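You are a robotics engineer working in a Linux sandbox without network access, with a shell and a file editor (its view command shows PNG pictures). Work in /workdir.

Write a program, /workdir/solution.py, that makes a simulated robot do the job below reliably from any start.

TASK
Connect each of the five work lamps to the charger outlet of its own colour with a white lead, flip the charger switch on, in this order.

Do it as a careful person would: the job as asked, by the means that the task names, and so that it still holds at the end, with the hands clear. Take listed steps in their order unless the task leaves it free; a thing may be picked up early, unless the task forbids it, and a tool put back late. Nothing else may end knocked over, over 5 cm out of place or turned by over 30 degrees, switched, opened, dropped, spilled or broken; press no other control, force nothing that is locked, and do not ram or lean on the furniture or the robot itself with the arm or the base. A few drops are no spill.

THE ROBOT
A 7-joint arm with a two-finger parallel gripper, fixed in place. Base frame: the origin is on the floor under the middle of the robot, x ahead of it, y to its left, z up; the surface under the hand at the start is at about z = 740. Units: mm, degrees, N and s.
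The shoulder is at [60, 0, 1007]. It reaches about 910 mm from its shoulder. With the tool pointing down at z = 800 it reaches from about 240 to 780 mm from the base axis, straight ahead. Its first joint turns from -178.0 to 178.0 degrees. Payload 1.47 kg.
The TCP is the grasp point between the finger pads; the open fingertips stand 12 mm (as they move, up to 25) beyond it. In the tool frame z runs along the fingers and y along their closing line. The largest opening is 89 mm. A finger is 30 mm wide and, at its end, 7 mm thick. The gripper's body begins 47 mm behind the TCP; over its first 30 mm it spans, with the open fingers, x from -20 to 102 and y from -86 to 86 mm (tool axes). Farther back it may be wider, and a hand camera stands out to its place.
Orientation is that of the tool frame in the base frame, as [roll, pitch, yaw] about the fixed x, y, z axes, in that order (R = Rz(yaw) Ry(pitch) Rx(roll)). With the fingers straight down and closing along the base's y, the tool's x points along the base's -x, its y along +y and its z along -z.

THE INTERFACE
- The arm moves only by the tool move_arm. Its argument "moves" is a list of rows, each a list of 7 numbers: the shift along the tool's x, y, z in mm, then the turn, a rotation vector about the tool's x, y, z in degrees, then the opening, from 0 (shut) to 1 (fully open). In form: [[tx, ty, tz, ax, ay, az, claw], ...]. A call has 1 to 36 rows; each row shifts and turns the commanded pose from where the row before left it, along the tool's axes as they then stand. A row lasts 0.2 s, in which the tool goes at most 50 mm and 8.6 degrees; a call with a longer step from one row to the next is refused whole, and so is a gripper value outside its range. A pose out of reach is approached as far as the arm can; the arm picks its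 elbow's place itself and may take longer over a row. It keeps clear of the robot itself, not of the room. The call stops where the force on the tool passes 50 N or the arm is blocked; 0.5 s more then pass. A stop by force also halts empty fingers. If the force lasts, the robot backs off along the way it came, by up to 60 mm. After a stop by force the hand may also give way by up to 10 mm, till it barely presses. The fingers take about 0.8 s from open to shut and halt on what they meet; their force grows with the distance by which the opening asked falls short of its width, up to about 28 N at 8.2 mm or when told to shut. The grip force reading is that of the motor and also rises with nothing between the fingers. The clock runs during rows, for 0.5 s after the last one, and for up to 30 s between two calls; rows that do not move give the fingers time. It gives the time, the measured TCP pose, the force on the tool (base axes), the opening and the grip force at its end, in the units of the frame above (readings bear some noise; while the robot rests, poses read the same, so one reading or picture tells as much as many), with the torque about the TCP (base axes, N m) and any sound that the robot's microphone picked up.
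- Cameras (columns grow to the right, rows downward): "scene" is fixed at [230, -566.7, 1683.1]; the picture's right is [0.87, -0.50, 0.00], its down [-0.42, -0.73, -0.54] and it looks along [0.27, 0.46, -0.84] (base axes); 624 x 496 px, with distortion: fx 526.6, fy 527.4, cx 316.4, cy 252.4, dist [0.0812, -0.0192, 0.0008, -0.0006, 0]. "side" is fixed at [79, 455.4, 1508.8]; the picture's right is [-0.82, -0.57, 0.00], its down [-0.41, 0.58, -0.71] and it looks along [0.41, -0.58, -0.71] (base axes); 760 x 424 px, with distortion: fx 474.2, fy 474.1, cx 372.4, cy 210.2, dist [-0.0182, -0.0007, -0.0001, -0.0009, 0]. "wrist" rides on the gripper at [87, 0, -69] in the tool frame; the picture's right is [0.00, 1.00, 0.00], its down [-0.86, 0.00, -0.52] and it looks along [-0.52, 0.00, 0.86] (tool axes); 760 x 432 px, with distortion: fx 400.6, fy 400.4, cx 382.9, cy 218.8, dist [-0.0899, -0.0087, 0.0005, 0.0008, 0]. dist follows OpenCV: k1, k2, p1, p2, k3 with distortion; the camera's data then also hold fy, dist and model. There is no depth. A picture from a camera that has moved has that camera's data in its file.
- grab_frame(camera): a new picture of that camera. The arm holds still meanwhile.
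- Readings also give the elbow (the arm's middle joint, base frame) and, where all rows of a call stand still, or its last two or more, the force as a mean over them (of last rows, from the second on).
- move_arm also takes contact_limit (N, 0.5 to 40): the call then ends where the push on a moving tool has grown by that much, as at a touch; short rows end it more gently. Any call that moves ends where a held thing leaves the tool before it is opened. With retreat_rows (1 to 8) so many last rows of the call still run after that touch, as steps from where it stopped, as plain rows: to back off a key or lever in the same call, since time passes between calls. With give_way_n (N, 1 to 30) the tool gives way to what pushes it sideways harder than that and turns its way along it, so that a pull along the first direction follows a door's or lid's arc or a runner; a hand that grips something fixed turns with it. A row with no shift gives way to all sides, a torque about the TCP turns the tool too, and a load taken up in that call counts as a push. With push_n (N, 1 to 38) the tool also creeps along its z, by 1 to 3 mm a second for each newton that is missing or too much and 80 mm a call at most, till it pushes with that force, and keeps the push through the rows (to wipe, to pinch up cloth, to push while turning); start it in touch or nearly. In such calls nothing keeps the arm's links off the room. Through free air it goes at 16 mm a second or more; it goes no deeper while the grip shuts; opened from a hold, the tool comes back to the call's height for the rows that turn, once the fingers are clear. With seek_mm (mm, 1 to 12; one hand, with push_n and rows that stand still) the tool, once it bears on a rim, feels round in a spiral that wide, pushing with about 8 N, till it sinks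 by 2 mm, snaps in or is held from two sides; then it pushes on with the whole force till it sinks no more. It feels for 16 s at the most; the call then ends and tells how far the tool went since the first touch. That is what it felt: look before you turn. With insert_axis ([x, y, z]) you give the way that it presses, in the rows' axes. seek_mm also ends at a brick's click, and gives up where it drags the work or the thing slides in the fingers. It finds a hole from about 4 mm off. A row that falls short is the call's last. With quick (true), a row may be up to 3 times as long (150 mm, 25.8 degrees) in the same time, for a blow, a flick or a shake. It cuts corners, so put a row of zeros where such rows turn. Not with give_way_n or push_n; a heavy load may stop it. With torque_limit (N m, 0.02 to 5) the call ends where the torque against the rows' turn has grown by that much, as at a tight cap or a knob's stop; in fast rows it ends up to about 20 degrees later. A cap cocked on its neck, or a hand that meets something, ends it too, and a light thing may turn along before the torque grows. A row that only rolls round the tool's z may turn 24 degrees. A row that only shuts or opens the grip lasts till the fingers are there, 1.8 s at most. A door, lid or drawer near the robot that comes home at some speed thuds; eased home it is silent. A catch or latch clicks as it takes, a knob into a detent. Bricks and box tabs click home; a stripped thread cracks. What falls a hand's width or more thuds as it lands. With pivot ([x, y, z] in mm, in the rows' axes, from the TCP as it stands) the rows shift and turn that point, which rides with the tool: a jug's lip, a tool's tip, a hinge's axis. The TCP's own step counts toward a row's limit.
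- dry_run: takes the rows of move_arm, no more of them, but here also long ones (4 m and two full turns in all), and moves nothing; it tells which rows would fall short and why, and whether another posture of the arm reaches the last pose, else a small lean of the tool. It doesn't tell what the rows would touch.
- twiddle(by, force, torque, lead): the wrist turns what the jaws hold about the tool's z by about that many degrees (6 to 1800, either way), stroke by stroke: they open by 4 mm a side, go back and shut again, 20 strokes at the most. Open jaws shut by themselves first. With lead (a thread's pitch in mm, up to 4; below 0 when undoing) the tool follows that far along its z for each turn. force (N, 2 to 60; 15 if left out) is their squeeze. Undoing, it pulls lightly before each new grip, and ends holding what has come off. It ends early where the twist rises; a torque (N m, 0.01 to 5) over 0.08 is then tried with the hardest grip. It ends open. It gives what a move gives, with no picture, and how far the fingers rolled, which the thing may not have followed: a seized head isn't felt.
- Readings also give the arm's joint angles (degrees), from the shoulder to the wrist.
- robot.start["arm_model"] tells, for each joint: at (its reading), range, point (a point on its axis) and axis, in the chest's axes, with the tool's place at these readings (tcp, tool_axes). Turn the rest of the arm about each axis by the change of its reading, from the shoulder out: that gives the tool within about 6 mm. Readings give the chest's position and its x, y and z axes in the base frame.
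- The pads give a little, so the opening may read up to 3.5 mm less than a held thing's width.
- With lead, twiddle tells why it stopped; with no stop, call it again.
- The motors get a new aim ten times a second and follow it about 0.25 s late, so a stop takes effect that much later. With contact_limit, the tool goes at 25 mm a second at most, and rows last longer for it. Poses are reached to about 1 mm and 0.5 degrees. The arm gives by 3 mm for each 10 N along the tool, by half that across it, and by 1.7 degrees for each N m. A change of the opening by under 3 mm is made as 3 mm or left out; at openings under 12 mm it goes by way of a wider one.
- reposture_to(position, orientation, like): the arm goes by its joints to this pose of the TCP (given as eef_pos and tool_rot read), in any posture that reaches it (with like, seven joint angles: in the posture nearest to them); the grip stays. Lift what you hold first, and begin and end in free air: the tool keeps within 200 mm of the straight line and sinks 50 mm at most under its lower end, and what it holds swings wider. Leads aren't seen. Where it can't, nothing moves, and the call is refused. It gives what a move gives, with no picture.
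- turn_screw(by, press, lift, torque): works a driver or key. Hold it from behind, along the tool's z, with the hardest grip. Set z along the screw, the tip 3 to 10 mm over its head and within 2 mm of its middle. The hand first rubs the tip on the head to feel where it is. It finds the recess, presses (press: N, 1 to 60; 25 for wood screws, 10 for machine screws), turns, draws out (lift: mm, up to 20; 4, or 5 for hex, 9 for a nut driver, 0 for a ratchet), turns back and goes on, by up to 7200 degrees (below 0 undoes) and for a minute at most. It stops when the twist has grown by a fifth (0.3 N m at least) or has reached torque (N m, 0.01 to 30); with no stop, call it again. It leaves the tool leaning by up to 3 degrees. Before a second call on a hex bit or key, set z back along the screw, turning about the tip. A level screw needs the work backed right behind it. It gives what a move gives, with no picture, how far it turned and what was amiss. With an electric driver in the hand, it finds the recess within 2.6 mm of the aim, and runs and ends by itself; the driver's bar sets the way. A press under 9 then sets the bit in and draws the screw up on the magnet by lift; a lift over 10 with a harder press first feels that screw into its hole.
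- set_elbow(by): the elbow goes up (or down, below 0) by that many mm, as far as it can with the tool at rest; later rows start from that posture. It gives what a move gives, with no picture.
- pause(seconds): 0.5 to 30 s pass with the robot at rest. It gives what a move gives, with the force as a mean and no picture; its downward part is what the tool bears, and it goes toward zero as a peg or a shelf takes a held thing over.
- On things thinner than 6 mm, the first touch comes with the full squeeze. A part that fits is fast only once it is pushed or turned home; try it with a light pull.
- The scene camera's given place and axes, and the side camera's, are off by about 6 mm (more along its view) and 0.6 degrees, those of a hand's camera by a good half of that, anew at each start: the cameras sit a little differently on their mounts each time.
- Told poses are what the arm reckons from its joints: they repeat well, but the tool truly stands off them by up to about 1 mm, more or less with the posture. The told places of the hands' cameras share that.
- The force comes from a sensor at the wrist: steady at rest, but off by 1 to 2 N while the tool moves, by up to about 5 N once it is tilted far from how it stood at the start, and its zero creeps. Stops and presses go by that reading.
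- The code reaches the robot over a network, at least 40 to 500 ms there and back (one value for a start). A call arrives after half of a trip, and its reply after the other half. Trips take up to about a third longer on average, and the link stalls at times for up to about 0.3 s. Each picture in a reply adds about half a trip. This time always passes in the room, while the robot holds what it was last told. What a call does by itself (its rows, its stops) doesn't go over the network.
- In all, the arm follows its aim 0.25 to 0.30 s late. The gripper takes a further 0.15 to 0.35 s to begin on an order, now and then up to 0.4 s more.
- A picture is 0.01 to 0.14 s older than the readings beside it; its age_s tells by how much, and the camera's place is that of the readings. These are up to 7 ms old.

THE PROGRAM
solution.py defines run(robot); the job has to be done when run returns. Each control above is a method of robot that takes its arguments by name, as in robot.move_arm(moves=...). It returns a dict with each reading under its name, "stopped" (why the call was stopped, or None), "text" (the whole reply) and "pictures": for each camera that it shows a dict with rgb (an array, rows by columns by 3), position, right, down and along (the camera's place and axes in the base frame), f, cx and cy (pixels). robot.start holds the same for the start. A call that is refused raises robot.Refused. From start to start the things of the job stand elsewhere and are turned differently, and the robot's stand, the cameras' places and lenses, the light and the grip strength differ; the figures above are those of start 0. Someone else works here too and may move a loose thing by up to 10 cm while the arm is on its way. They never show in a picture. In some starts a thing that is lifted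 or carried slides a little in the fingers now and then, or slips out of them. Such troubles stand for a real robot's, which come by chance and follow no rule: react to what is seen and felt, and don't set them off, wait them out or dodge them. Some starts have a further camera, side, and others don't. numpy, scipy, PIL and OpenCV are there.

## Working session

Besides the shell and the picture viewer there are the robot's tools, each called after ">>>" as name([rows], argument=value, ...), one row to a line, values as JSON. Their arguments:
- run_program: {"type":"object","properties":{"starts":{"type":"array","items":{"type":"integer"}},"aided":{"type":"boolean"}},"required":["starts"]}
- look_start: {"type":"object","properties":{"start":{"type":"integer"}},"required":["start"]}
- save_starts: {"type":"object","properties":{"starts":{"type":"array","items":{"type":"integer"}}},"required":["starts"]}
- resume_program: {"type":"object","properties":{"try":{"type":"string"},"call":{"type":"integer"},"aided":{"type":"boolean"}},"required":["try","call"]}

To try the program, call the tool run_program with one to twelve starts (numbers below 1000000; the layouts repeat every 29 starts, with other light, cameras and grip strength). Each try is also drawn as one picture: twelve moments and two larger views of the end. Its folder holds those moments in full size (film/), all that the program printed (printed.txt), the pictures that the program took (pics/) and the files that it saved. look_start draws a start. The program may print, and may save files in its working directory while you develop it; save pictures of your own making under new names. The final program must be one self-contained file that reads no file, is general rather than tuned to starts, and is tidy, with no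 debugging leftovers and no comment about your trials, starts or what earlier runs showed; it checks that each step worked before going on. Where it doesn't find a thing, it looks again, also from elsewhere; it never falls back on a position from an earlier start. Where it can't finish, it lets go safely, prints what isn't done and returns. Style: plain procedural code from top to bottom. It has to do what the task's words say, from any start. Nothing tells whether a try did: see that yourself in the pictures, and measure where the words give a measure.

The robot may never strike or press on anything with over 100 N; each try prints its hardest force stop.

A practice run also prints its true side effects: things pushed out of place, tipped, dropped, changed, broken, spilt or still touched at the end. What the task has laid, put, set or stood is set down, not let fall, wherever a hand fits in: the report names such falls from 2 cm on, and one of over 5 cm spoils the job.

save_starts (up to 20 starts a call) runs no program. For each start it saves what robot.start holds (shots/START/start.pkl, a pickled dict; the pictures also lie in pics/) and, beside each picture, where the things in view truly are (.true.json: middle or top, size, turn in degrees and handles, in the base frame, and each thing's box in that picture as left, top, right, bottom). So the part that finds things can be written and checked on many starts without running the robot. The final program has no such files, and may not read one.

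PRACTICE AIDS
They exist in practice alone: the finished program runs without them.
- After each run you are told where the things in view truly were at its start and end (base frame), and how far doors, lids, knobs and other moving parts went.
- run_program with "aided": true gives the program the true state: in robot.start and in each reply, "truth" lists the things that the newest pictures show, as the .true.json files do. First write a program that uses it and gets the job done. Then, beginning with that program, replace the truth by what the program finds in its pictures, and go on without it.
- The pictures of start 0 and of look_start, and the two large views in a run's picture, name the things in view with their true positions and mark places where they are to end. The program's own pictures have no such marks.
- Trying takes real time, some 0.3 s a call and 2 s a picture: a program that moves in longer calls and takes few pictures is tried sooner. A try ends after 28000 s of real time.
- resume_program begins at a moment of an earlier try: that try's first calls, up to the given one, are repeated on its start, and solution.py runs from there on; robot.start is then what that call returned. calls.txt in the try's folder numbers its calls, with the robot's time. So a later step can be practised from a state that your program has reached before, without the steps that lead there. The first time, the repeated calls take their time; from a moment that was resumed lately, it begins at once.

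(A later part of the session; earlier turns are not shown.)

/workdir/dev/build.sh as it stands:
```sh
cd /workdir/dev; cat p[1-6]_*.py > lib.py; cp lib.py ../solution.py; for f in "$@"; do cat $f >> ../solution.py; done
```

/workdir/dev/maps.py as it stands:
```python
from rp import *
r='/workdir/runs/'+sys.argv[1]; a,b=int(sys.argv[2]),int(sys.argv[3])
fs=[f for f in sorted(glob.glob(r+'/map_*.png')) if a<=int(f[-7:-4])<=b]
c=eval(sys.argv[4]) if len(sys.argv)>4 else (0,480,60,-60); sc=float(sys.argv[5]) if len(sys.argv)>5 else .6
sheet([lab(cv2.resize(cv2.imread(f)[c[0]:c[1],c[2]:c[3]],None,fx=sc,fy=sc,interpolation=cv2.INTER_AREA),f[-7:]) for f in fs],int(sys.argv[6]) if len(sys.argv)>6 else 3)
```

```bash
cd /workdir; bash dev/build.sh dbg.py; tail -5 solution.py | cut -c1-120; grep -E "find_leads|find_hold|take |plug_in|plug_seen|lamp_in" runs/035_start315719/log.txt | cut -c1-190 | head -60; python3 dev/maps.py 035_start315719 0 420 "(0,600,60,-60)" 0.42 4
```

```text
def run(robot):
    t0 = _time.time()
    try: _run(_Robot(robot))
    finally:
        print(' '.join('%d:%s%s' % (n, a[0][0] + a[1][0].upper() if k == 'plug_in' else k[:6], '' if r or r is None else
12    plug_seen_in [[. . . . . .] <675.1 229.7 h0.1>] -> False
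12    find_leads  -> [L([<429.5 -192.0 h57.0 s0.79>] ('yellow', 'outlet') t128) L([<446.0 -271.5 h76.5 s0.87> <495.0 -285.0 h73.5 s0.88>] None t176) L([<489.5 -132.0 h51.0 s0.95> <469.0 -177
20    take  -> 0.0
27    find_hold  -> [<479.0 -255.2 h160.1> 133.0]
32    take  -> 2.4
36    plug_in [<429.5 -192.0 h57.0 s0.79> [yellow lamp]] -> False
49    plug_seen_in [[. . . . . .] <675.1 229.7 h0.1>] -> False
49    find_leads  -> [L([<489.6 -132.2 h51.0 s0.96> <472.1 -176.7 h33.0 s0.83>] None t-198) L([<445.6 -271.7 h76.5 s0.96> <494.1 -286.7 h75.0 s0.95>] None t180) L([<609.1 -59.2 h0.0 s0.90>] 
56    take  -> 16.0
60    plug_in [<609.1 -59.2 h0.0 s0.90> [yellow lamp]] -> False
73    plug_seen_in [[. . . . . .] <675.1 229.7 h0.1>] -> False
73    find_leads  -> [L([<583.7 -294.7 h118.5 s0.96> <610.7 -263.2 h117.0 s0.96>] None t182) L([<489.7 -132.2 h51.0 s0.92> <472.2 -176.7 h33.0 s0.83>] None t-200) L([<493.7 -287.2 h75.0 s0.9
82    take  -> 16.3
89    plug_in [<595.2 44.3 h0.0 s0.95> [yellow lamp]] -> True
102    find_leads  -> [L([<445.6 -272.1 h76.5 s0.96> <494.1 -287.1 h75.0 s0.96>] None t180) L([<583.6 -294.6 h118.5 s0.95> <611.1 -263.6 h117.0 s0.95>] None t176) L([<489.6 -132.1 h51.0 s0.9
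111    take  -> 12.1
118    plug_in [<611.1 -263.6 h117.0 s0.95> [red outlet]] -> True
131    find_leads  -> [L([<536.1 -195.9 h85.5 s0.95>] ('red', 'outlet') t94) L([<494.1 -286.9 h75.0 s0.96> <445.6 -271.9 h76.5 s0.96>] None t-178) L([<489.6 -131.9 h51.0 s0.96> <471.6 -176.9
140    take  -> 12.1
147    plug_in [<536.1 -195.9 h85.5 s0.95> [red lamp]] -> True
160    find_leads  -> [L([<494.1 -287.1 h75.0 s0.96> <445.6 -272.1 h76.5 s0.94>] None t-178)]
169    take  -> 12.1
176    plug_in [<494.1 -287.1 h75.0 s0.96> [purple lamp]] -> True
189    find_leads  -> [L([<444.6 -268.2 h73.5 s0.87>] ('purple', 'lamp') t106)]
193    find_hold  -> [<431.9 -319.9 h84.1> 53.0]
198    take  -> 2.7
202    plug_in [<444.6 -268.2 h73.5 s0.87> [purple outlet]] -> False
215    find_leads  -> [L([<490.2 -73.8 h69.0 s0.59> <499.7 -88.3 h57.0 s0.65>] None t-192) L([<399.2 -377.8 h69.0 s0.96>] ('purple', 'lamp') t106)]
224    take  -> 12.1
231    plug_in [<399.2 -377.8 h69.0 s0.96> [purple outlet]] -> True
244    find_leads  -> [L([<490.6 -73.6 h69.0 s0.59> <500.1 -88.1 h57.0 s0.64>] None t-192)]
250    find_hold  -> [<423.5 -206.7 h60.3> 143.0]
255    take  -> 3.2
259    plug_in [<500.1 -88.1 h57.0 s0.64> [orange outlet]] -> False
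272    find_leads  -> [L([<460.6 -164.3 h51.0 s0.77> <461.1 -133.8 h63.0 s0.77>] None t192)]
282    take  -> 0.0
289    find_hold  -> [<375.1 -267.5 h55.0> 133.0]
294    take  -> 2.7
298    plug_in [<460.6 -164.3 h51.0 s0.77> [orange outlet]] -> False
311    find_leads  -> [L([<420.9 -207.4 h73.5 s0.59> <422.4 -236.9 h63.0 s0.52>] None t-190)]
318    take  -> 12.1
322    plug_in [<420.9 -207.4 h73.5 s0.59> [orange lamp]] -> False
335    find_leads  -> [L([<454.6 -134.8 h0.0 s0.95> <432.1 -204.3 h-18.0 s0.91>] None t-200)]
344    take  -> 12.1
351    plug_in [<454.6 -134.8 h0.0 s0.95> [orange lamp]] -> True
366    find_leads  -> [L([<461.0 -239.8 h78.0 s0.82>] ('orange', 'lamp') t192)]
373    take  -> 17.2
377    plug_in [<461.0 -239.8 h78.0 s0.82> [orange outlet]] -> False
390    find_leads  -> [L([<573.9 -211.0 h34.5 s0.82>] ('orange', 'lamp') t-210)]
399    take  -> 12.1
406    plug_in [<573.9 -211.0 h34.5 s0.82> [orange outlet]] -> True
```

View /workdir/view/s.jpg

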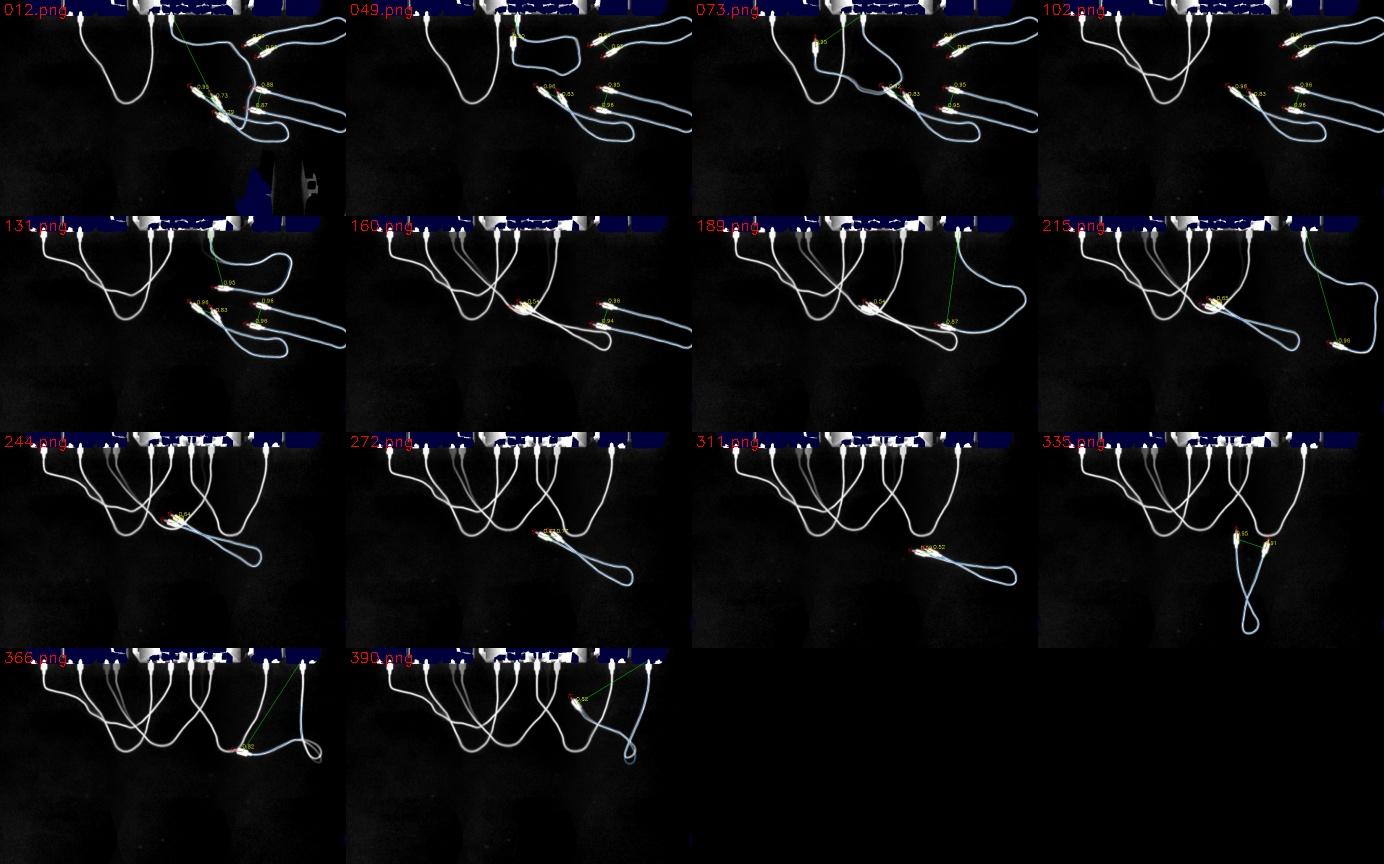

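```bash
cd /workdir && rm -rf runs/034_*/pics runs/035_*/pics; grep -c "_resume" solution.py; python3 -c "
import random
random.seed(11)
print([random.randrange(1000,34000)*29+l for l in (25,4,18,19,27,0,1,5,7,10,14,16)])"
```

```text
0
[888788, 913968, 887737, 389924, 379956, 933191, 382830, 207877, 877750, 605617, 298482, 201334]
```

>>> run_program(starts=[888788,913968,887737,389924,379956,933191,382830,207877,877750,605617,298482,201334])

```text
start 888788: the program ran to its end; ended at 1263 s after 605 calls; force stops 0; side effects: none; picture: runs/036_start888788/film.png
truly, at the start (base frame, mm): charging lead middle [551.0, 44.0, 743.0]; charging plug middle [596.0, -67.0, 746.0], turned -75.0 degrees; charging plug middle [638.0, -54.0, 746.0], turned 127.0 degrees; charging lead middle [637.0, 256.0, 742.0]; charging plug middle [587.0, 147.0, 746.0], turned 19.0 degrees; charging plug middle [625.0, 125.0, 746.0], turned 74.0 degrees; charging lead middle [562.0, -89.0, 742.0]; charging plug middle [491.0, 19.0, 746.0], turned -50.0 degrees; charging plug middle [532.0, 36.0, 746.0], turned 119.0 degrees; charging lead middle [438.0, -402.0, 742.0]; charging plug middle [451.0, -274.0, 746.0], turned -97.0 degrees; charging plug middle [493.0, -285.0, 746.0], turned -115.0 degrees; charging lead middle [624.0, -386.0, 742.0]; charging plug middle [563.0, -281.0, 746.0], turned -85.0 degrees; charging plug middle [600.0, -256.0, 746.0], turned 107.0 degrees; charger switch middle [739.0, -176.0, 818.0], slid to 0.0 (shut 0.0, open 14.0)
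truly, at the end (base frame, mm): charging lead middle [567.0, 78.0, 760.0]; charging plug middle [662.0, -71.0, 776.0], turned 151.0 degrees; charging plug middle [662.0, 230.0, 776.0], turned 11.0 degrees; charging lead middle [546.0, 49.0, 754.0]; charging plug middle [662.0, -27.0, 776.0], turned -174.0 degrees; charging plug middle [663.0, 150.0, 776.0], turned 112.0 degrees; charging lead middle [576.0, -219.0, 774.0]; charging plug middle [661.0, -299.0, 777.0], turned -6.0 degrees; charging plug middle [662.0, -115.0, 776.0], turned -137.0 degrees; charging lead middle [544.0, -291.0, 756.0]; charging plug middle [662.0, -203.0, 776.0], turned 3.0 degrees; charging plug middle [662.0, -381.0, 776.0], turned 2.0 degrees; charging lead middle [550.0, -39.0, 756.0]; charging plug middle [663.0, 70.0, 776.0], turned -168.0 degrees; charging plug middle [662.0, -159.0, 776.0], turned 77.0 degrees; charger switch middle [739.0, -190.0, 818.0], slid to 14.0 (shut 0.0, open 14.0)
truly, parts that move: charger switch slides from 0 (shut) to 14 (open) mm: 0 at the start, 0 to 14 on the way, 14 at the end
Done: all five lamps are connected and the charger is on.
39:draw_o 39:rO! 63:draw_o 63:rL! 92:bO 121:bL 150:yO 177:draw_o 177:yL! 207:yL 246:draw_o 246:rO! 282:draw_o 282:rL! 308:draw_o 308:rL! 337:rO 366:rL 395:oO 421:draw_o 421:oL! 450:oL 476:lay_do 476:pL! 505:pO 529:lay_do 529:pL! 553:lay_do 553:pL! 582:pL 605:switch real 3751s r-160/69 o-204/-381 y-72/228 b-28/149 p-116/-300

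start 913968: the program ran to its end; ended at 716 s after 372 calls; force stops 0; side effects: none; picture: runs/036_start913968/film.png
truly, at the start (base frame, mm): charging lead middle [488.0, 291.0, 743.0]; charging plug middle [433.0, 170.0, 746.0], turned 158.0 degrees; charging plug middle [473.0, 168.0, 746.0], turned -142.0 degrees; charging lead middle [523.0, 287.0, 743.0]; charging plug middle [550.0, 161.0, 746.0], turned -3.0 degrees; charging plug middle [592.0, 177.0, 746.0], turned 24.0 degrees; charging lead middle [446.0, -107.0, 742.0]; charging plug middle [469.0, 20.0, 746.0], turned -101.0 degrees; charging plug middle [510.0, 5.0, 746.0], turned -120.0 degrees; charging lead middle [579.0, -245.0, 742.0]; charging plug middle [579.0, -142.0, 746.0], turned -172.0 degrees; charging plug middle [619.0, -124.0, 746.0], turned 156.0 degrees; charging lead middle [680.0, -368.0, 742.0]; charging plug middle [599.0, -267.0, 746.0], turned 120.0 degrees; charging plug middle [638.0, -246.0, 746.0], turned -70.0 degrees; charger switch middle [739.0, -76.0, 818.0], slid to 0.0 (shut 0.0, open 14.0)
truly, at the end (base frame, mm): charging lead middle [542.0, 162.0, 756.0]; charging plug middle [662.0, 73.0, 776.0], turned -170.0 degrees; charging plug middle [659.0, 249.0, 776.0], turned 174.0 degrees; charging lead middle [564.0, 180.0, 757.0]; charging plug middle [662.0, 29.0, 776.0], turned -3.0 degrees; charging plug middle [659.0, 330.0, 776.0], turned 175.0 degrees; charging lead middle [550.0, 55.0, 757.0]; charging plug middle [662.0, 170.0, 776.0], turned 172.0 degrees; charging plug middle [662.0, -59.0, 776.0], turned 21.0 degrees; charging lead middle [546.0, -109.0, 754.0]; charging plug middle [662.0, -15.0, 776.0], turned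 -73.0 degrees; charging plug middle [662.0, -199.0, 776.0], turned -91.0 degrees; charging lead middle [623.0, -234.0, 758.0]; charging plug middle [662.0, -279.0, 776.0], turned -77.0 degrees; charging plug middle [661.0, -103.0, 777.0], turned 168.0 degrees; charger switch middle [739.0, -90.0, 818.0], slid to 14.0 (shut 0.0, open 14.0)
truly, parts that move: charger switch slides from 0 (shut) to 14 (open) mm: 0 at the start, 0 to 14 on the way, 14 at the end
Done: all five lamps are connected and the charger is on.
40:yL 69:yO 98:bL 127:bO 156:rO 185:rL 209:draw_o 209:pL! 238:pL 267:pO 291:lay_do 291:oL! 320:oL 349:oO 372:switch real 2283s r-59/171 o-103/-278 y29/330 b73/250 p-15/-199

start 887737: the program ran to its end; ended at 953 s after 433 calls; force stops 0; side effects: none; picture: runs/036_start887737/film.png
truly, at the start (base frame, mm): charging lead middle [418.0, 148.0, 742.0]; charging plug middle [392.0, 22.0, 746.0], turned -107.0 degrees; charging plug middle [435.0, 21.0, 746.0], turned -79.0 degrees; charging lead middle [615.0, 170.0, 742.0]; charging plug middle [603.0, 42.0, 746.0], turned -101.0 degrees; charging plug middle [647.0, 45.0, 746.0], turned -73.0 degrees; charging lead middle [575.0, -211.0, 742.0]; charging plug middle [587.0, -83.0, 746.0], turned -76.0 degrees; charging plug middle [630.0, -95.0, 746.0], turned 89.0 degrees; charging lead middle [578.0, -359.0, 743.0]; charging plug middle [566.0, -232.0, 746.0], turned -95.0 degrees; charging plug middle [610.0, -234.0, 746.0], turned 164.0 degrees; charging lead middle [502.0, -445.0, 743.0]; charging plug middle [532.0, -319.0, 746.0], turned 67.0 degrees; charging plug middle [572.0, -337.0, 746.0], turned -114.0 degrees; charger switch middle [739.0,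 -176.0, 818.0], slid to 0.0 (shut 0.0, open 14.0)
truly, at the end (base frame, mm): charging lead middle [565.0, 80.0, 760.0]; charging plug middle [662.0, -71.0, 776.0], turned -9.0 degrees; charging plug middle [662.0, 231.0, 776.0], turned 66.0 degrees; charging lead middle [546.0, 59.0, 754.0]; charging plug middle [662.0, -27.0, 776.0], turned -174.0 degrees; charging plug middle [663.0, 150.0, 776.0], turned -167.0 degrees; charging lead middle [558.0, -60.0, 765.0]; charging plug middle [662.0, 70.0, 776.0], turned 27.0 degrees; charging plug middle [662.0, -159.0, 776.0], turned -161.0 degrees; charging lead middle [559.0, -250.0, 762.0]; charging plug middle [661.0, -115.0, 776.0], turned -132.0 degrees; charging plug middle [661.0, -302.0, 776.0], turned 27.0 degrees; charging lead middle [544.0, -296.0, 755.0]; charging plug middle [662.0, -203.0, 776.0], turned 153.0 degrees; charging plug middle [662.0, -380.0, 776.0], turned 158.0 degrees; charger switch middle [739.0, -190.0, 818.0], slid to 14.0 (shut 0.0, open 14.0)
truly, parts that move: charger switch slides from 0 (shut) to 14 (open) mm: 0 at the start, 0 to 14 on the way, 14 at the end
Done: all five lamps are connected and the charger is on.
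40:bO 64:draw_o 64:bL! 100:bL 129:rL 155:draw_o 155:rO! 184:rO 213:pL 242:pO 268:draw_o 268:oL! 297:oL 323:lay_do 323:oO! 352:oO 381:yL 410:yO 433:switch real 2881s r-159/70 o-203/-380 y-71/229 b-27/150 p-115/-300

start 389924: the program ran to its end; ended at 1040 s after 502 calls; force stops 0; side effects: none; picture: runs/036_start389924/film.png
truly, at the start (base frame, mm): charging lead middle [414.0, 114.0, 742.0]; charging plug middle [416.0, -15.0, 746.0], turned -94.0 degrees; charging plug middle [460.0, -7.0, 746.0], turned -66.0 degrees; charging lead middle [629.0, 203.0, 742.0]; charging plug middle [588.0, 89.0, 746.0], turned -30.0 degrees; charging plug middle [628.0, 71.0, 746.0], turned 78.0 degrees; charging lead middle [535.0, -221.0, 742.0]; charging plug middle [543.0, -130.0, 746.0], turned -177.0 degrees; charging plug middle [583.0, -111.0, 746.0], turned -160.0 degrees; charging lead middle [470.0, -440.0, 742.0]; charging plug middle [462.0, -312.0, 746.0], turned -76.0 degrees; charging plug middle [506.0, -317.0, 746.0], turned 84.0 degrees; charging lead middle [661.0, -453.0, 742.0]; charging plug middle [591.0, -345.0, 746.0], turned -58.0 degrees; charging plug middle [631.0, -327.0, 746.0], turned -77.0 degrees; charger switch middle [739.0, -176.0, 818.0], slid to 0.0 (shut 0.0, open 14.0)
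truly, at the end (base frame, mm): charging lead middle [542.0, 62.0, 754.0]; charging plug middle [662.0, -27.0, 776.0], turned 169.0 degrees; charging plug middle [659.0, 149.0, 776.0], turned -173.0 degrees; charging lead middle [566.0, 78.0, 756.0]; charging plug middle [662.0, -71.0, 776.0], turned -161.0 degrees; charging plug middle [660.0, 230.0, 776.0], turned -90.0 degrees; charging lead middle [580.0, -45.0, 759.0]; charging plug middle [662.0, -159.0, 776.0], turned -8.0 degrees; charging plug middle [662.0, 69.0, 776.0], turned 176.0 degrees; charging lead middle [544.0, -288.0, 757.0]; charging plug middle [662.0, -203.0, 776.0], turned -11.0 degrees; charging plug middle [662.0, -380.0, 776.0], turned 47.0 degrees; charging lead middle [534.0, -242.0, 760.0]; charging plug middle [661.0, -115.0, 776.0], turned -43.0 degrees; charging plug middle [624.0, -304.0, 776.0], turned 19.0 degrees; charger switch middle [739.0, -190.0, 818.0], slid to 14.0 (shut 0.0, open 14.0)
truly, parts that move: charger switch slides from 0 (shut) to 14 (open) mm: 0 at the start, 0 to 14 on the way, 14 at the end
Done: all five lamps are connected and the charger is on.
40:return 69:return 99:lay_do 99:yL! 128:yO 157:yL 187:bL 216:bO 245:rL 292:rO 321:pL 345:draw_o 345:pO! 374:pO 403:oO 430:lay_do 430:oL! 477:oL 502:switch real 3000s r-157/71 o-201/-376 y-69/230 b-25/150 p-113/-302

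start 379956: the program ran to its end; ended at 854 s after 436 calls; force stops 0; side effects: none; picture: runs/036_start379956/film.png
truly, at the start (base frame, mm): charging lead middle [413.0, 134.0, 742.0]; charging plug middle [408.0, 6.0, 746.0], turned -97.0 degrees; charging plug middle [452.0, 12.0, 746.0], turned -69.0 degrees; charging lead middle [560.0, 53.0, 742.0]; charging plug middle [596.0, -70.0, 746.0], turned -79.0 degrees; charging plug middle [636.0, -51.0, 746.0], turned -51.0 degrees; charging lead middle [378.0, -201.0, 742.0]; charging plug middle [433.0, -84.0, 746.0], turned -116.0 degrees; charging plug middle [469.0, -109.0, 746.0], turned -135.0 degrees; charging lead middle [451.0, -374.0, 742.0]; charging plug middle [440.0, -245.0, 746.0], turned -86.0 degrees; charging plug middle [483.0, -249.0, 746.0], turned -105.0 degrees; charging lead middle [534.0, -396.0, 742.0]; charging plug middle [581.0, -276.0, 746.0], turned -113.0 degrees; charging plug middle [619.0, -299.0, 746.0], turned -131.0 degrees; charger switch middle [739.0, -176.0, 818.0], slid to 0.0 (shut 0.0, open 14.0)
truly, at the end (base frame, mm): charging lead middle [544.0, 63.0, 756.0]; charging plug middle [662.0, -27.0, 776.0], turned -101.0 degrees; charging plug middle [663.0, 150.0, 776.0], turned 173.0 degrees; charging lead middle [572.0, 88.0, 755.0]; charging plug middle [662.0, -71.0, 776.0], turned -38.0 degrees; charging plug middle [662.0, 231.0, 776.0], turned -156.0 degrees; charging lead middle [551.0, -189.0, 759.0]; charging plug middle [662.0, -115.0, 776.0], turned 104.0 degrees; charging plug middle [662.0, -300.0, 777.0], turned 155.0 degrees; charging lead middle [593.0, -110.0, 767.0]; charging plug middle [658.0, 68.0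, 776.0], turned -42.0 degrees; charging plug middle [661.0, -160.0, 776.0], turned 60.0 degrees; charging lead middle [543.0, -291.0, 754.0]; charging plug middle [662.0, -203.0, 776.0], turned 21.0 degrees; charging plug middle [661.0, -379.0, 776.0], turned 19.0 degrees; charger switch middle [739.0, -190.0, 818.0], slid to 14.0 (shut 0.0, open 14.0)
truly, parts that move: charger switch slides from 0 (shut) to 14 (open) mm: 0 at the start, 0 to 14 on the way, 14 at the end
Done: all five lamps are connected and the charger is on.
37:draw_o 37:yL! 73:yL 102:yO 132:bL 161:bO 190:rO 219:rL 248:oL 279:oO 303:lay_do 303:pL! 330:lay_do 330:pL! 360:pO 384:lay_do 384:pL! 413:pL 436:switch real 2752s r-160/70 o-204/-380 y-72/230 b-28/150 p-116/-300

start 933191: the program ran to its end; ended at 762 s after 399 calls; force stops 0; side effects: none; picture: runs/036_start933191/film.png
truly, at the start (base frame, mm): charging lead middle [438.0, 249.0, 742.0]; charging plug middle [464.0, 123.0, 746.0], turned -84.0 degrees; charging plug middle [505.0, 139.0, 746.0], turned -56.0 degrees; charging lead middle [640.0, 249.0, 742.0]; charging plug middle [589.0, 141.0, 746.0], turned 12.0 degrees; charging plug middle [627.0, 118.0, 746.0], turned 74.0 degrees; charging lead middle [543.0, -87.0, 742.0]; charging plug middle [580.0, 36.0, 746.0], turned -108.0 degrees; charging plug middle [619.0, 16.0, 746.0], turned -127.0 degrees; charging lead middle [555.0, -328.0, 742.0]; charging plug middle [573.0, -232.0, 746.0], turned -163.0 degrees; charging plug middle [615.0, -217.0, 746.0], turned 57.0 degrees; charging lead middle [567.0, -473.0, 742.0]; charging plug middle [561.0, -344.0, 746.0], turned -172.0 degrees; charging plug middle [605.0, -350.0, 746.0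], turned -107.0 degrees; charger switch middle [739.0, -176.0, 818.0], slid to 0.0 (shut 0.0, open 14.0)
truly, at the end (base frame, mm): charging lead middle [565.0, 80.0, 759.0]; charging plug middle [662.0, -71.0, 776.0], turned 59.0 degrees; charging plug middle [662.0, 231.0, 776.0], turned 142.0 degrees; charging lead middle [547.0, 49.0, 754.0]; charging plug middle [662.0, -27.0, 776.0], turned 150.0 degrees; charging plug middle [662.0, 150.0, 776.0], turned -69.0 degrees; charging lead middle [551.0, -43.0, 754.0]; charging plug middle [662.0, 71.0, 776.0], turned -14.0 degrees; charging plug middle [662.0, -159.0, 776.0], turned -137.0 degrees; charging lead middle [560.0, -216.0, 757.0]; charging plug middle [663.0, -300.0, 776.0], turned 55.0 degrees; charging plug middle [661.0, -115.0, 777.0], turned 174.0 degrees; charging lead middle [542.0, -295.0, 756.0]; charging plug middle [662.0, -203.0, 776.0], turned -156.0 degrees; charging plug middle [660.0, -379.0, 776.0], turned -11.0 degrees; charger switch middle [739.0, -190.0, 818.0], slid to 14.0 (shut 0.0, open 14.0)
truly, parts that move: charger switch slides from 0 (shut) to 14 (open) mm: 0 at the start, 0 to 14 on the way, 14 at the end
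Done: all five lamps are connected and the charger is on.
40:rL 64:lay_do 64:rO! 93:rO 122:pL 146:lay_do 146:pO! 175:pO 199:lay_do 199:yL! 228:bL 257:bO 288:yL 317:yO 346:oL 376:oO 399:switch real 2355s r-160/70 o-204/-381 y-72/229 b-28/149 p-116/-301

start 382830: the program ran to its end; ended at 807 s after 405 calls; force stops 0; side effects: none; picture: runs/036_start382830/film.png
truly, at the start (base frame, mm): charging lead middle [443.0, 188.0, 742.0]; charging plug middle [423.0, 61.0, 746.0], turned -104.0 degrees; charging plug middle [467.0, 62.0, 746.0], turned -76.0 degrees; charging lead middle [607.0, 197.0, 742.0]; charging plug middle [538.0, 96.0, 746.0], turned -71.0 degrees; charging plug middle [573.0, 69.0, 746.0], turned 63.0 degrees; charging lead middle [460.0, -87.0, 742.0]; charging plug middle [507.0, 33.0, 746.0], turned -112.0 degrees; charging plug middle [545.0, 10.0, 746.0], turned -131.0 degrees; charging lead middle [519.0, -310.0, 742.0]; charging plug middle [579.0, -196.0, 746.0], turned -111.0 degrees; charging plug middle [614.0, -223.0, 746.0], turned -151.0 degrees; charging lead middle [624.0, -418.0, 742.0]; charging plug middle [572.0, -309.0, 746.0], turned 120.0 degrees; charging plug middle [610.0, -287.0, 746.0], turned 109.0 degrees; charger switch middle [739.0, -176.0, 818.0], slid to 0.0 (shut 0.0, open 14.0)
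truly, at the end (base frame, mm): charging lead middle [543.0, 63.0, 756.0]; charging plug middle [662.0, -27.0, 776.0], turned 169.0 degrees; charging plug middle [662.0, 150.0, 776.0], turned -173.0 degrees; charging lead middle [615.0, 94.0, 757.0]; charging plug middle [662.0, -71.0, 776.0], turned -136.0 degrees; charging plug middle [662.0, 230.0, 777.0], turned 27.0 degrees; charging lead middle [553.0, -50.0, 753.0]; charging plug middle [662.0, 70.0, 776.0], turned -13.0 degrees; charging plug middle [662.0, -159.0, 776.0], turned -14.0 degrees; charging lead middle [553.0, -275.0, 758.0]; charging plug middle [661.0, -203.0, 775.0], turned -48.0 degrees; charging plug middle [662.0, -380.0, 776.0], turned 83.0 degrees; charging lead middle [601.0, -223.0, 767.0]; charging plug middle [662.0, -115.0, 776.0], turned -85.0 degrees; charging plug middle [662.0, -300.0, 776.0], turned -21.0 degrees; charger switch middle [739.0, -190.0, 818.0], slid to 14.0 (shut 0.0, open 14.0)
truly, parts that move: charger switch slides from 0 (shut) to 14 (open) mm: 0 at the start, 0 to 14 on the way, 14 at the end
Done: all five lamps are connected and the charger is on.
40:pL 65:draw_o 65:pO! 98:pO 127:oL 155:draw_o 155:oO! 184:oO 213:rO 242:rL 266:lay_do 266:yL! 295:yL 324:yO 353:bL 382:bO 405:switch real 2606s r-158/72 o-202/-378 y-70/231 b-26/151 p-114/-298

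start 207877: the program ran to its end; ended at 847 s after 400 calls; force stops 0; side effects: none; picture: runs/036_start207877/film.png
truly, at the start (base frame, mm): charging lead middle [428.0, 249.0, 742.0]; charging plug middle [434.0, 121.0, 746.0], turned -92.0 degrees; charging plug middle [477.0, 130.0, 746.0], turned -64.0 degrees; charging lead middle [633.0, 314.0, 742.0]; charging plug middle [604.0, 189.0, 746.0], turned -108.0 degrees; charging plug middle [647.0, 186.0, 746.0], turned -81.0 degrees; charging lead middle [572.0, -112.0, 742.0]; charging plug middle [545.0, -11.0, 746.0], turned -168.0 degrees; charging plug middle [579.0, 17.0, 746.0], turned 92.0 degrees; charging lead middle [384.0, -308.0, 742.0]; charging plug middle [423.0, -185.0, 746.0], turned -109.0 degrees; charging plug middle [462.0, -206.0, 746.0], turned -127.0 degrees; charging lead middle [625.0, -315.0, 742.0]; charging plug middle [587.0, -200.0, 746.0], turned 137.0 degrees; charging plug middle [628.0, -184.0, 746.0], turned 102.0 degrees; charger switch middle [739.0, -126.0, 818.0], slid to 0.0 (shut 0.0, open 14.0)
truly, at the end (base frame, mm): charging lead middle [543.0, 113.0, 757.0]; charging plug middle [662.0, 23.0, 776.0], turned 163.0 degrees; charging plug middle [662.0, 200.0, 776.0], turned 112.0 degrees; charging lead middle [588.0, 127.0, 763.0]; charging plug middle [662.0, 280.0, 776.0], turned 126.0 degrees; charging plug middle [662.0, -21.0, 776.0], turned 132.0 degrees; charging lead middle [553.0, 18.0, 754.0]; charging plug middle [662.0, 121.0, 776.0], turned 102.0 degrees; charging plug middle [662.0, -109.0, 776.0], turned 58.0 degrees; charging lead middle [544.0, -159.0, 756.0]; charging plug middle [662.0, -65.0, 776.0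], turned 111.0 degrees; charging plug middle [662.0, -250.0, 776.0], turned 87.0 degrees; charging lead middle [544.0, -231.0, 757.0]; charging plug middle [662.0, -153.0, 776.0], turned 96.0 degrees; charging plug middle [663.0, -330.0, 776.0], turned -12.0 degrees; charger switch middle [739.0, -140.0, 818.0], slid to 14.0 (shut 0.0, open 14.0)
truly, parts that move: charger switch slides from 0 (shut) to 14 (open) mm: 0 at the start, 0 to 14 on the way, 14 at the end
Done: all five lamps are connected and the charger is on.
40:rO 69:rL 95:draw_o 95:pL! 124:pL 153:pO 177:draw_o 177:oL! 203:draw_o 203:yL! 232:yL 261:yO 290:bL 319:bO 348:oL 377:oO 400:switch real 2558s r-108/120 o-152/-328 y-20/279 b24/200 p-64/-249

start 877750: the program ran to its end; ended at 724 s after 379 calls; force stops 0; side effects: none; picture: runs/036_start877750/film.png
truly, at the start (base frame, mm): charging lead middle [455.0, 131.0, 742.0]; charging plug middle [389.0, 21.0, 746.0], turned -126.0 degrees; charging plug middle [430.0, 5.0, 746.0], turned -98.0 degrees; charging lead middle [610.0, 301.0, 742.0]; charging plug middle [554.0, 194.0, 746.0], turned -53.0 degrees; charging plug middle [591.0, 171.0, 746.0], turned 70.0 degrees; charging lead middle [518.0, -11.0, 742.0]; charging plug middle [501.0, 117.0, 746.0], turned -84.0 degrees; charging plug middle [545.0, 115.0, 746.0], turned -102.0 degrees; charging lead middle [539.0, -287.0, 742.0]; charging plug middle [567.0, -185.0, 746.0], turned -148.0 degrees; charging plug middle [611.0, -180.0, 746.0], turned 27.0 degrees; charging lead middle [610.0, -384.0, 742.0]; charging plug middle [575.0, -260.0, 746.0], turned 95.0 degrees; charging plug middle [618.0, -255.0, 746.0], turned -106.0 degrees; charger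 switch middle [739.0, -126.0, 818.0], slid to 0.0 (shut 0.0, open 14.0)
truly, at the end (base frame, mm): charging lead middle [543.0, 113.0, 757.0]; charging plug middle [662.0, 23.0, 776.0], turned -14.0 degrees; charging plug middle [662.0, 200.0, 776.0], turned 138.0 degrees; charging lead middle [564.0, 125.0, 758.0]; charging plug middle [662.0, -21.0, 776.0], turned -172.0 degrees; charging plug middle [660.0, 280.0, 776.0], turned 154.0 degrees; charging lead middle [551.0, 5.0, 754.0]; charging plug middle [662.0, 120.0, 776.0], turned -154.0 degrees; charging plug middle [662.0, -109.0, 776.0], turned 32.0 degrees; charging lead middle [575.0, -219.0, 757.0]; charging plug middle [662.0, -330.0, 776.0], turned 37.0 degrees; charging plug middle [662.0, -153.0, 776.0], turned -11.0 degrees; charging lead middle [558.0, -192.0, 756.0]; charging plug middle [662.0, -65.0, 776.0], turned 173.0 degrees; charging plug middle [662.0, -250.0, 776.0], turned 89.0 degrees; charger switch middle [739.0, -140.0, 818.0], slid to 14.0 (shut 0.0, open 14.0)
truly, parts that move: charger switch slides from 0 (shut) to 14 (open) mm: 0 at the start, 0 to 14 on the way, 14 at the end
Done: all five lamps are connected and the charger is on.
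40:oL 64:lay_do 64:oO! 100:oO 129:rO 158:rL 187:yL 216:yO 245:bL 274:bO 303:pL 327:lay_do 327:pO! 356:pO 379:switch real 2299s r-110/120 o-154/-330 y-22/280 b22/200 p-66/-250

start 605617: the program ran to its end; ended at 649 s after 326 calls; force stops 0; side effects: none; picture: runs/036_start605617/film.png
truly, at the start (base frame, mm): charging lead middle [487.0, 148.0, 742.0]; charging plug middle [418.0, 39.0, 746.0], turned -128.0 degrees; charging plug middle [459.0, 23.0, 746.0], turned -100.0 degrees; charging lead middle [568.0, 249.0, 742.0]; charging plug middle [568.0, 120.0, 746.0], turned -95.0 degrees; charging plug middle [611.0, 128.0, 746.0], turned -67.0 degrees; charging lead middle [572.0, -173.0, 742.0]; charging plug middle [527.0, -53.0, 746.0], turned -71.0 degrees; charging plug middle [570.0, -44.0, 746.0], turned -89.0 degrees; charging lead middle [347.0, -307.0, 742.0]; charging plug middle [377.0, -182.0, 746.0], turned -105.0 degrees; charging plug middle [418.0, -200.0, 746.0], turned -124.0 degrees; charging lead middle [557.0, -507.0, 742.0]; charging plug middle [590.0, -383.0, 746.0], turned -106.0 degrees; charging plug middle [630.0, -401.0, 746.0], turned -125.0 degrees; charger switch middle [739.0, -176.0, 818.0], slid to 0.0 (shut 0.0, open 14.0)
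truly, at the end (base frame, mm): charging lead middle [543.0, 63.0, 758.0]; charging plug middle [662.0, -27.0, 776.0], turned -26.0 degrees; charging plug middle [662.0, 150.0, 776.0], turned 42.0 degrees; charging lead middle [566.0, 78.0, 758.0]; charging plug middle [662.0, -71.0, 776.0], turned 168.0 degrees; charging plug middle [663.0, 230.0, 776.0], turned 106.0 degrees; charging lead middle [551.0, -44.0, 755.0]; charging plug middle [662.0, 70.0, 776.0], turned -147.0 degrees; charging plug middle [662.0, -159.0, 776.0], turned -6.0 degrees; charging lead middle [544.0, -211.0, 758.0]; charging plug middle [662.0, -115.0, 776.0], turned 169.0 degrees; charging plug middle [662.0, -301.0, 776.0], turned 169.0 degrees; charging lead middle [543.0, -291.0, 756.0]; charging plug middle [662.0, -203.0, 776.0], turned -38.0 degrees; charging plug middle [662.0, -380.0, 776.0], turned 112.0 degrees; charger switch middle [739.0, -190.0, 818.0], slid to 14.0 (shut 0.0, open 14.0)
truly, parts that move: charger switch slides from 0 (shut) to 14 (open) mm: 0 at the start, 0 to 14 on the way, 14 at the end
Done: all five lamps are connected and the charger is on.
40:rO 69:rL 98:yL 127:yO 156:oO 185:oL 216:bL 245:bO 274:pL 303:pO 326:switch real 2002s r-158/72 o-202/-379 y-70/230 b-26/151 p-114/-299

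start 298482: the program ran to its end; ended at 590 s after 328 calls; force stops 0; side effects: none; picture: runs/036_start298482/film.png
truly, at the start (base frame, mm): charging lead middle [448.0, 190.0, 743.0]; charging plug middle [405.0, 72.0, 746.0], turned -155.0 degrees; charging plug middle [446.0, 58.0, 746.0], turned 153.0 degrees; charging lead middle [511.0, 206.0, 743.0]; charging plug middle [557.0, 86.0, 746.0], turned -118.0 degrees; charging plug middle [595.0, 108.0, 746.0], turned 18.0 degrees; charging lead middle [479.0, -171.0, 742.0]; charging plug middle [470.0, -42.0, 746.0], turned -87.0 degrees; charging plug middle [514.0, -47.0, 746.0], turned -106.0 degrees; charging lead middle [337.0, -305.0, 742.0]; charging plug middle [374.0, -182.0, 746.0], turned -108.0 degrees; charging plug middle [413.0, -202.0, 746.0], turned -126.0 degrees; charging lead middle [547.0, -421.0, 742.0]; charging plug middle [585.0, -298.0, 746.0], turned -109.0 degrees; charging plug middle [624.0, -318.0, 746.0], turned -127.0 degrees; charger switch middle [739.0, -176.0, 818.0], slid to 0.0 (shut 0.0, open 14.0)
truly, at the end (base frame, mm): charging lead middle [544.0, 69.0, 753.0]; charging plug middle [662.0, -27.0, 776.0], turned -151.0 degrees; charging plug middle [660.0, 150.0, 776.0], turned 174.0 degrees; charging lead middle [565.0, 81.0, 757.0]; charging plug middle [662.0, -71.0, 776.0], turned -111.0 degrees; charging plug middle [662.0, 230.0, 776.0], turned 172.0 degrees; charging lead middle [550.0, -45.0, 757.0]; charging plug middle [663.0, 70.0, 776.0], turned -122.0 degrees; charging plug middle [662.0, -159.0, 776.0], turned -22.0 degrees; charging lead middle [544.0, -210.0, 758.0]; charging plug middle [662.0, -115.0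, 776.0], turned -176.0 degrees; charging plug middle [663.0, -300.0, 776.0], turned 102.0 degrees; charging lead middle [544.0, -294.0, 756.0]; charging plug middle [662.0, -203.0, 776.0], turned -72.0 degrees; charging plug middle [663.0, -380.0, 776.0], turned -11.0 degrees; charger switch middle [739.0, -190.0, 818.0], slid to 14.0 (shut 0.0, open 14.0)
truly, parts that move: charger switch slides from 0 (shut) to 14 (open) mm: 0 at the start, 0 to 14 on the way, 14 at the end
Done: all five lamps are connected and the charger is on.
40:yL 69:yO 98:bL 127:bO 156:rO 186:rL 215:oL 246:oO 275:pL 305:pO 328:switch real 1968s r-157/72 o-201/-378 y-69/231 b-25/152 p-113/-298

start 201334: the program ran to its end; ended at 931 s after 428 calls; force stops 0; side effects: none; picture: runs/036_start201334/film.png
truly, at the start (base frame, mm): charging lead middle [565.0, 136.0, 742.0]; charging plug middle [586.0, 10.0, 746.0], turned -86.0 degrees; charging plug middle [628.0, 24.0, 746.0], turned -58.0 degrees; charging lead middle [482.0, 181.0, 742.0]; charging plug middle [456.0, 54.0, 746.0], turned -107.0 degrees; charging plug middle [500.0, 53.0, 746.0], turned -79.0 degrees; charging lead middle [453.0, -204.0, 742.0]; charging plug middle [421.0, -80.0, 746.0], turned -77.0 degrees; charging plug middle [465.0, -76.0, 746.0], turned -95.0 degrees; charging lead middle [550.0, -507.0, 742.0]; charging plug middle [519.0, -382.0, 746.0], turned -76.0 degrees; charging plug middle [563.0, -378.0, 746.0], turned 104.0 degrees; charging lead middle [602.0, -318.0, 743.0]; charging plug middle [600.0, -201.0, 746.0], turned 170.0 degrees; charging plug middle [643.0, -192.0, 746.0], turned 164.0 degrees; charger switch middle [739.0, -176.0, 818.0], slid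 to 0.0 (shut 0.0, open 14.0)
truly, at the end (base frame, mm): charging lead middle [550.0, -44.0, 755.0]; charging plug middle [662.0, -159.0, 776.0], turned 29.0 degrees; charging plug middle [662.0, 71.0, 776.0], turned 149.0 degrees; charging lead middle [563.0, 80.0, 757.0]; charging plug middle [662.0, -71.0, 776.0], turned 47.0 degrees; charging plug middle [659.0, 230.0, 776.0], turned 132.0 degrees; charging lead middle [544.0, 63.0, 757.0]; charging plug middle [663.0, 150.0, 776.0], turned -23.0 degrees; charging plug middle [662.0, -27.0, 776.0], turned 149.0 degrees; charging lead middle [542.0, -296.0, 757.0]; charging plug middle [662.0, -203.0, 776.0], turned 167.0 degrees; charging plug middle [661.0, -380.0, 776.0], turned 66.0 degrees; charging lead middle [545.0, -219.0, 760.0]; charging plug middle [662.0, -300.0, 776.0], turned -131.0 degrees; charging plug middle [661.0, -115.0, 776.0], turned -134.0 degrees; charger switch middle [739.0, -190.0, 818.0], slid to 14.0 (shut 0.0, open 14.0)
truly, parts that move: charger switch slides from 0 (shut) to 14 (open) mm: 0 at the start, 0 to 14 on the way, 14 at the end
Done: all five lamps are connected and the charger is on.
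40:rL 69:rO 93:lay_do 93:yL! 122:yL 147:draw_o 147:yO! 176:yO 206:bL 232:draw_o 232:bO! 261:bO 287:draw_o 287:pL! 316:pL 345:pO 374:oL 405:oO 428:switch real 2665s r-157/73 o-201/-377 y-69/233 b-25/152 p-113/-297
```

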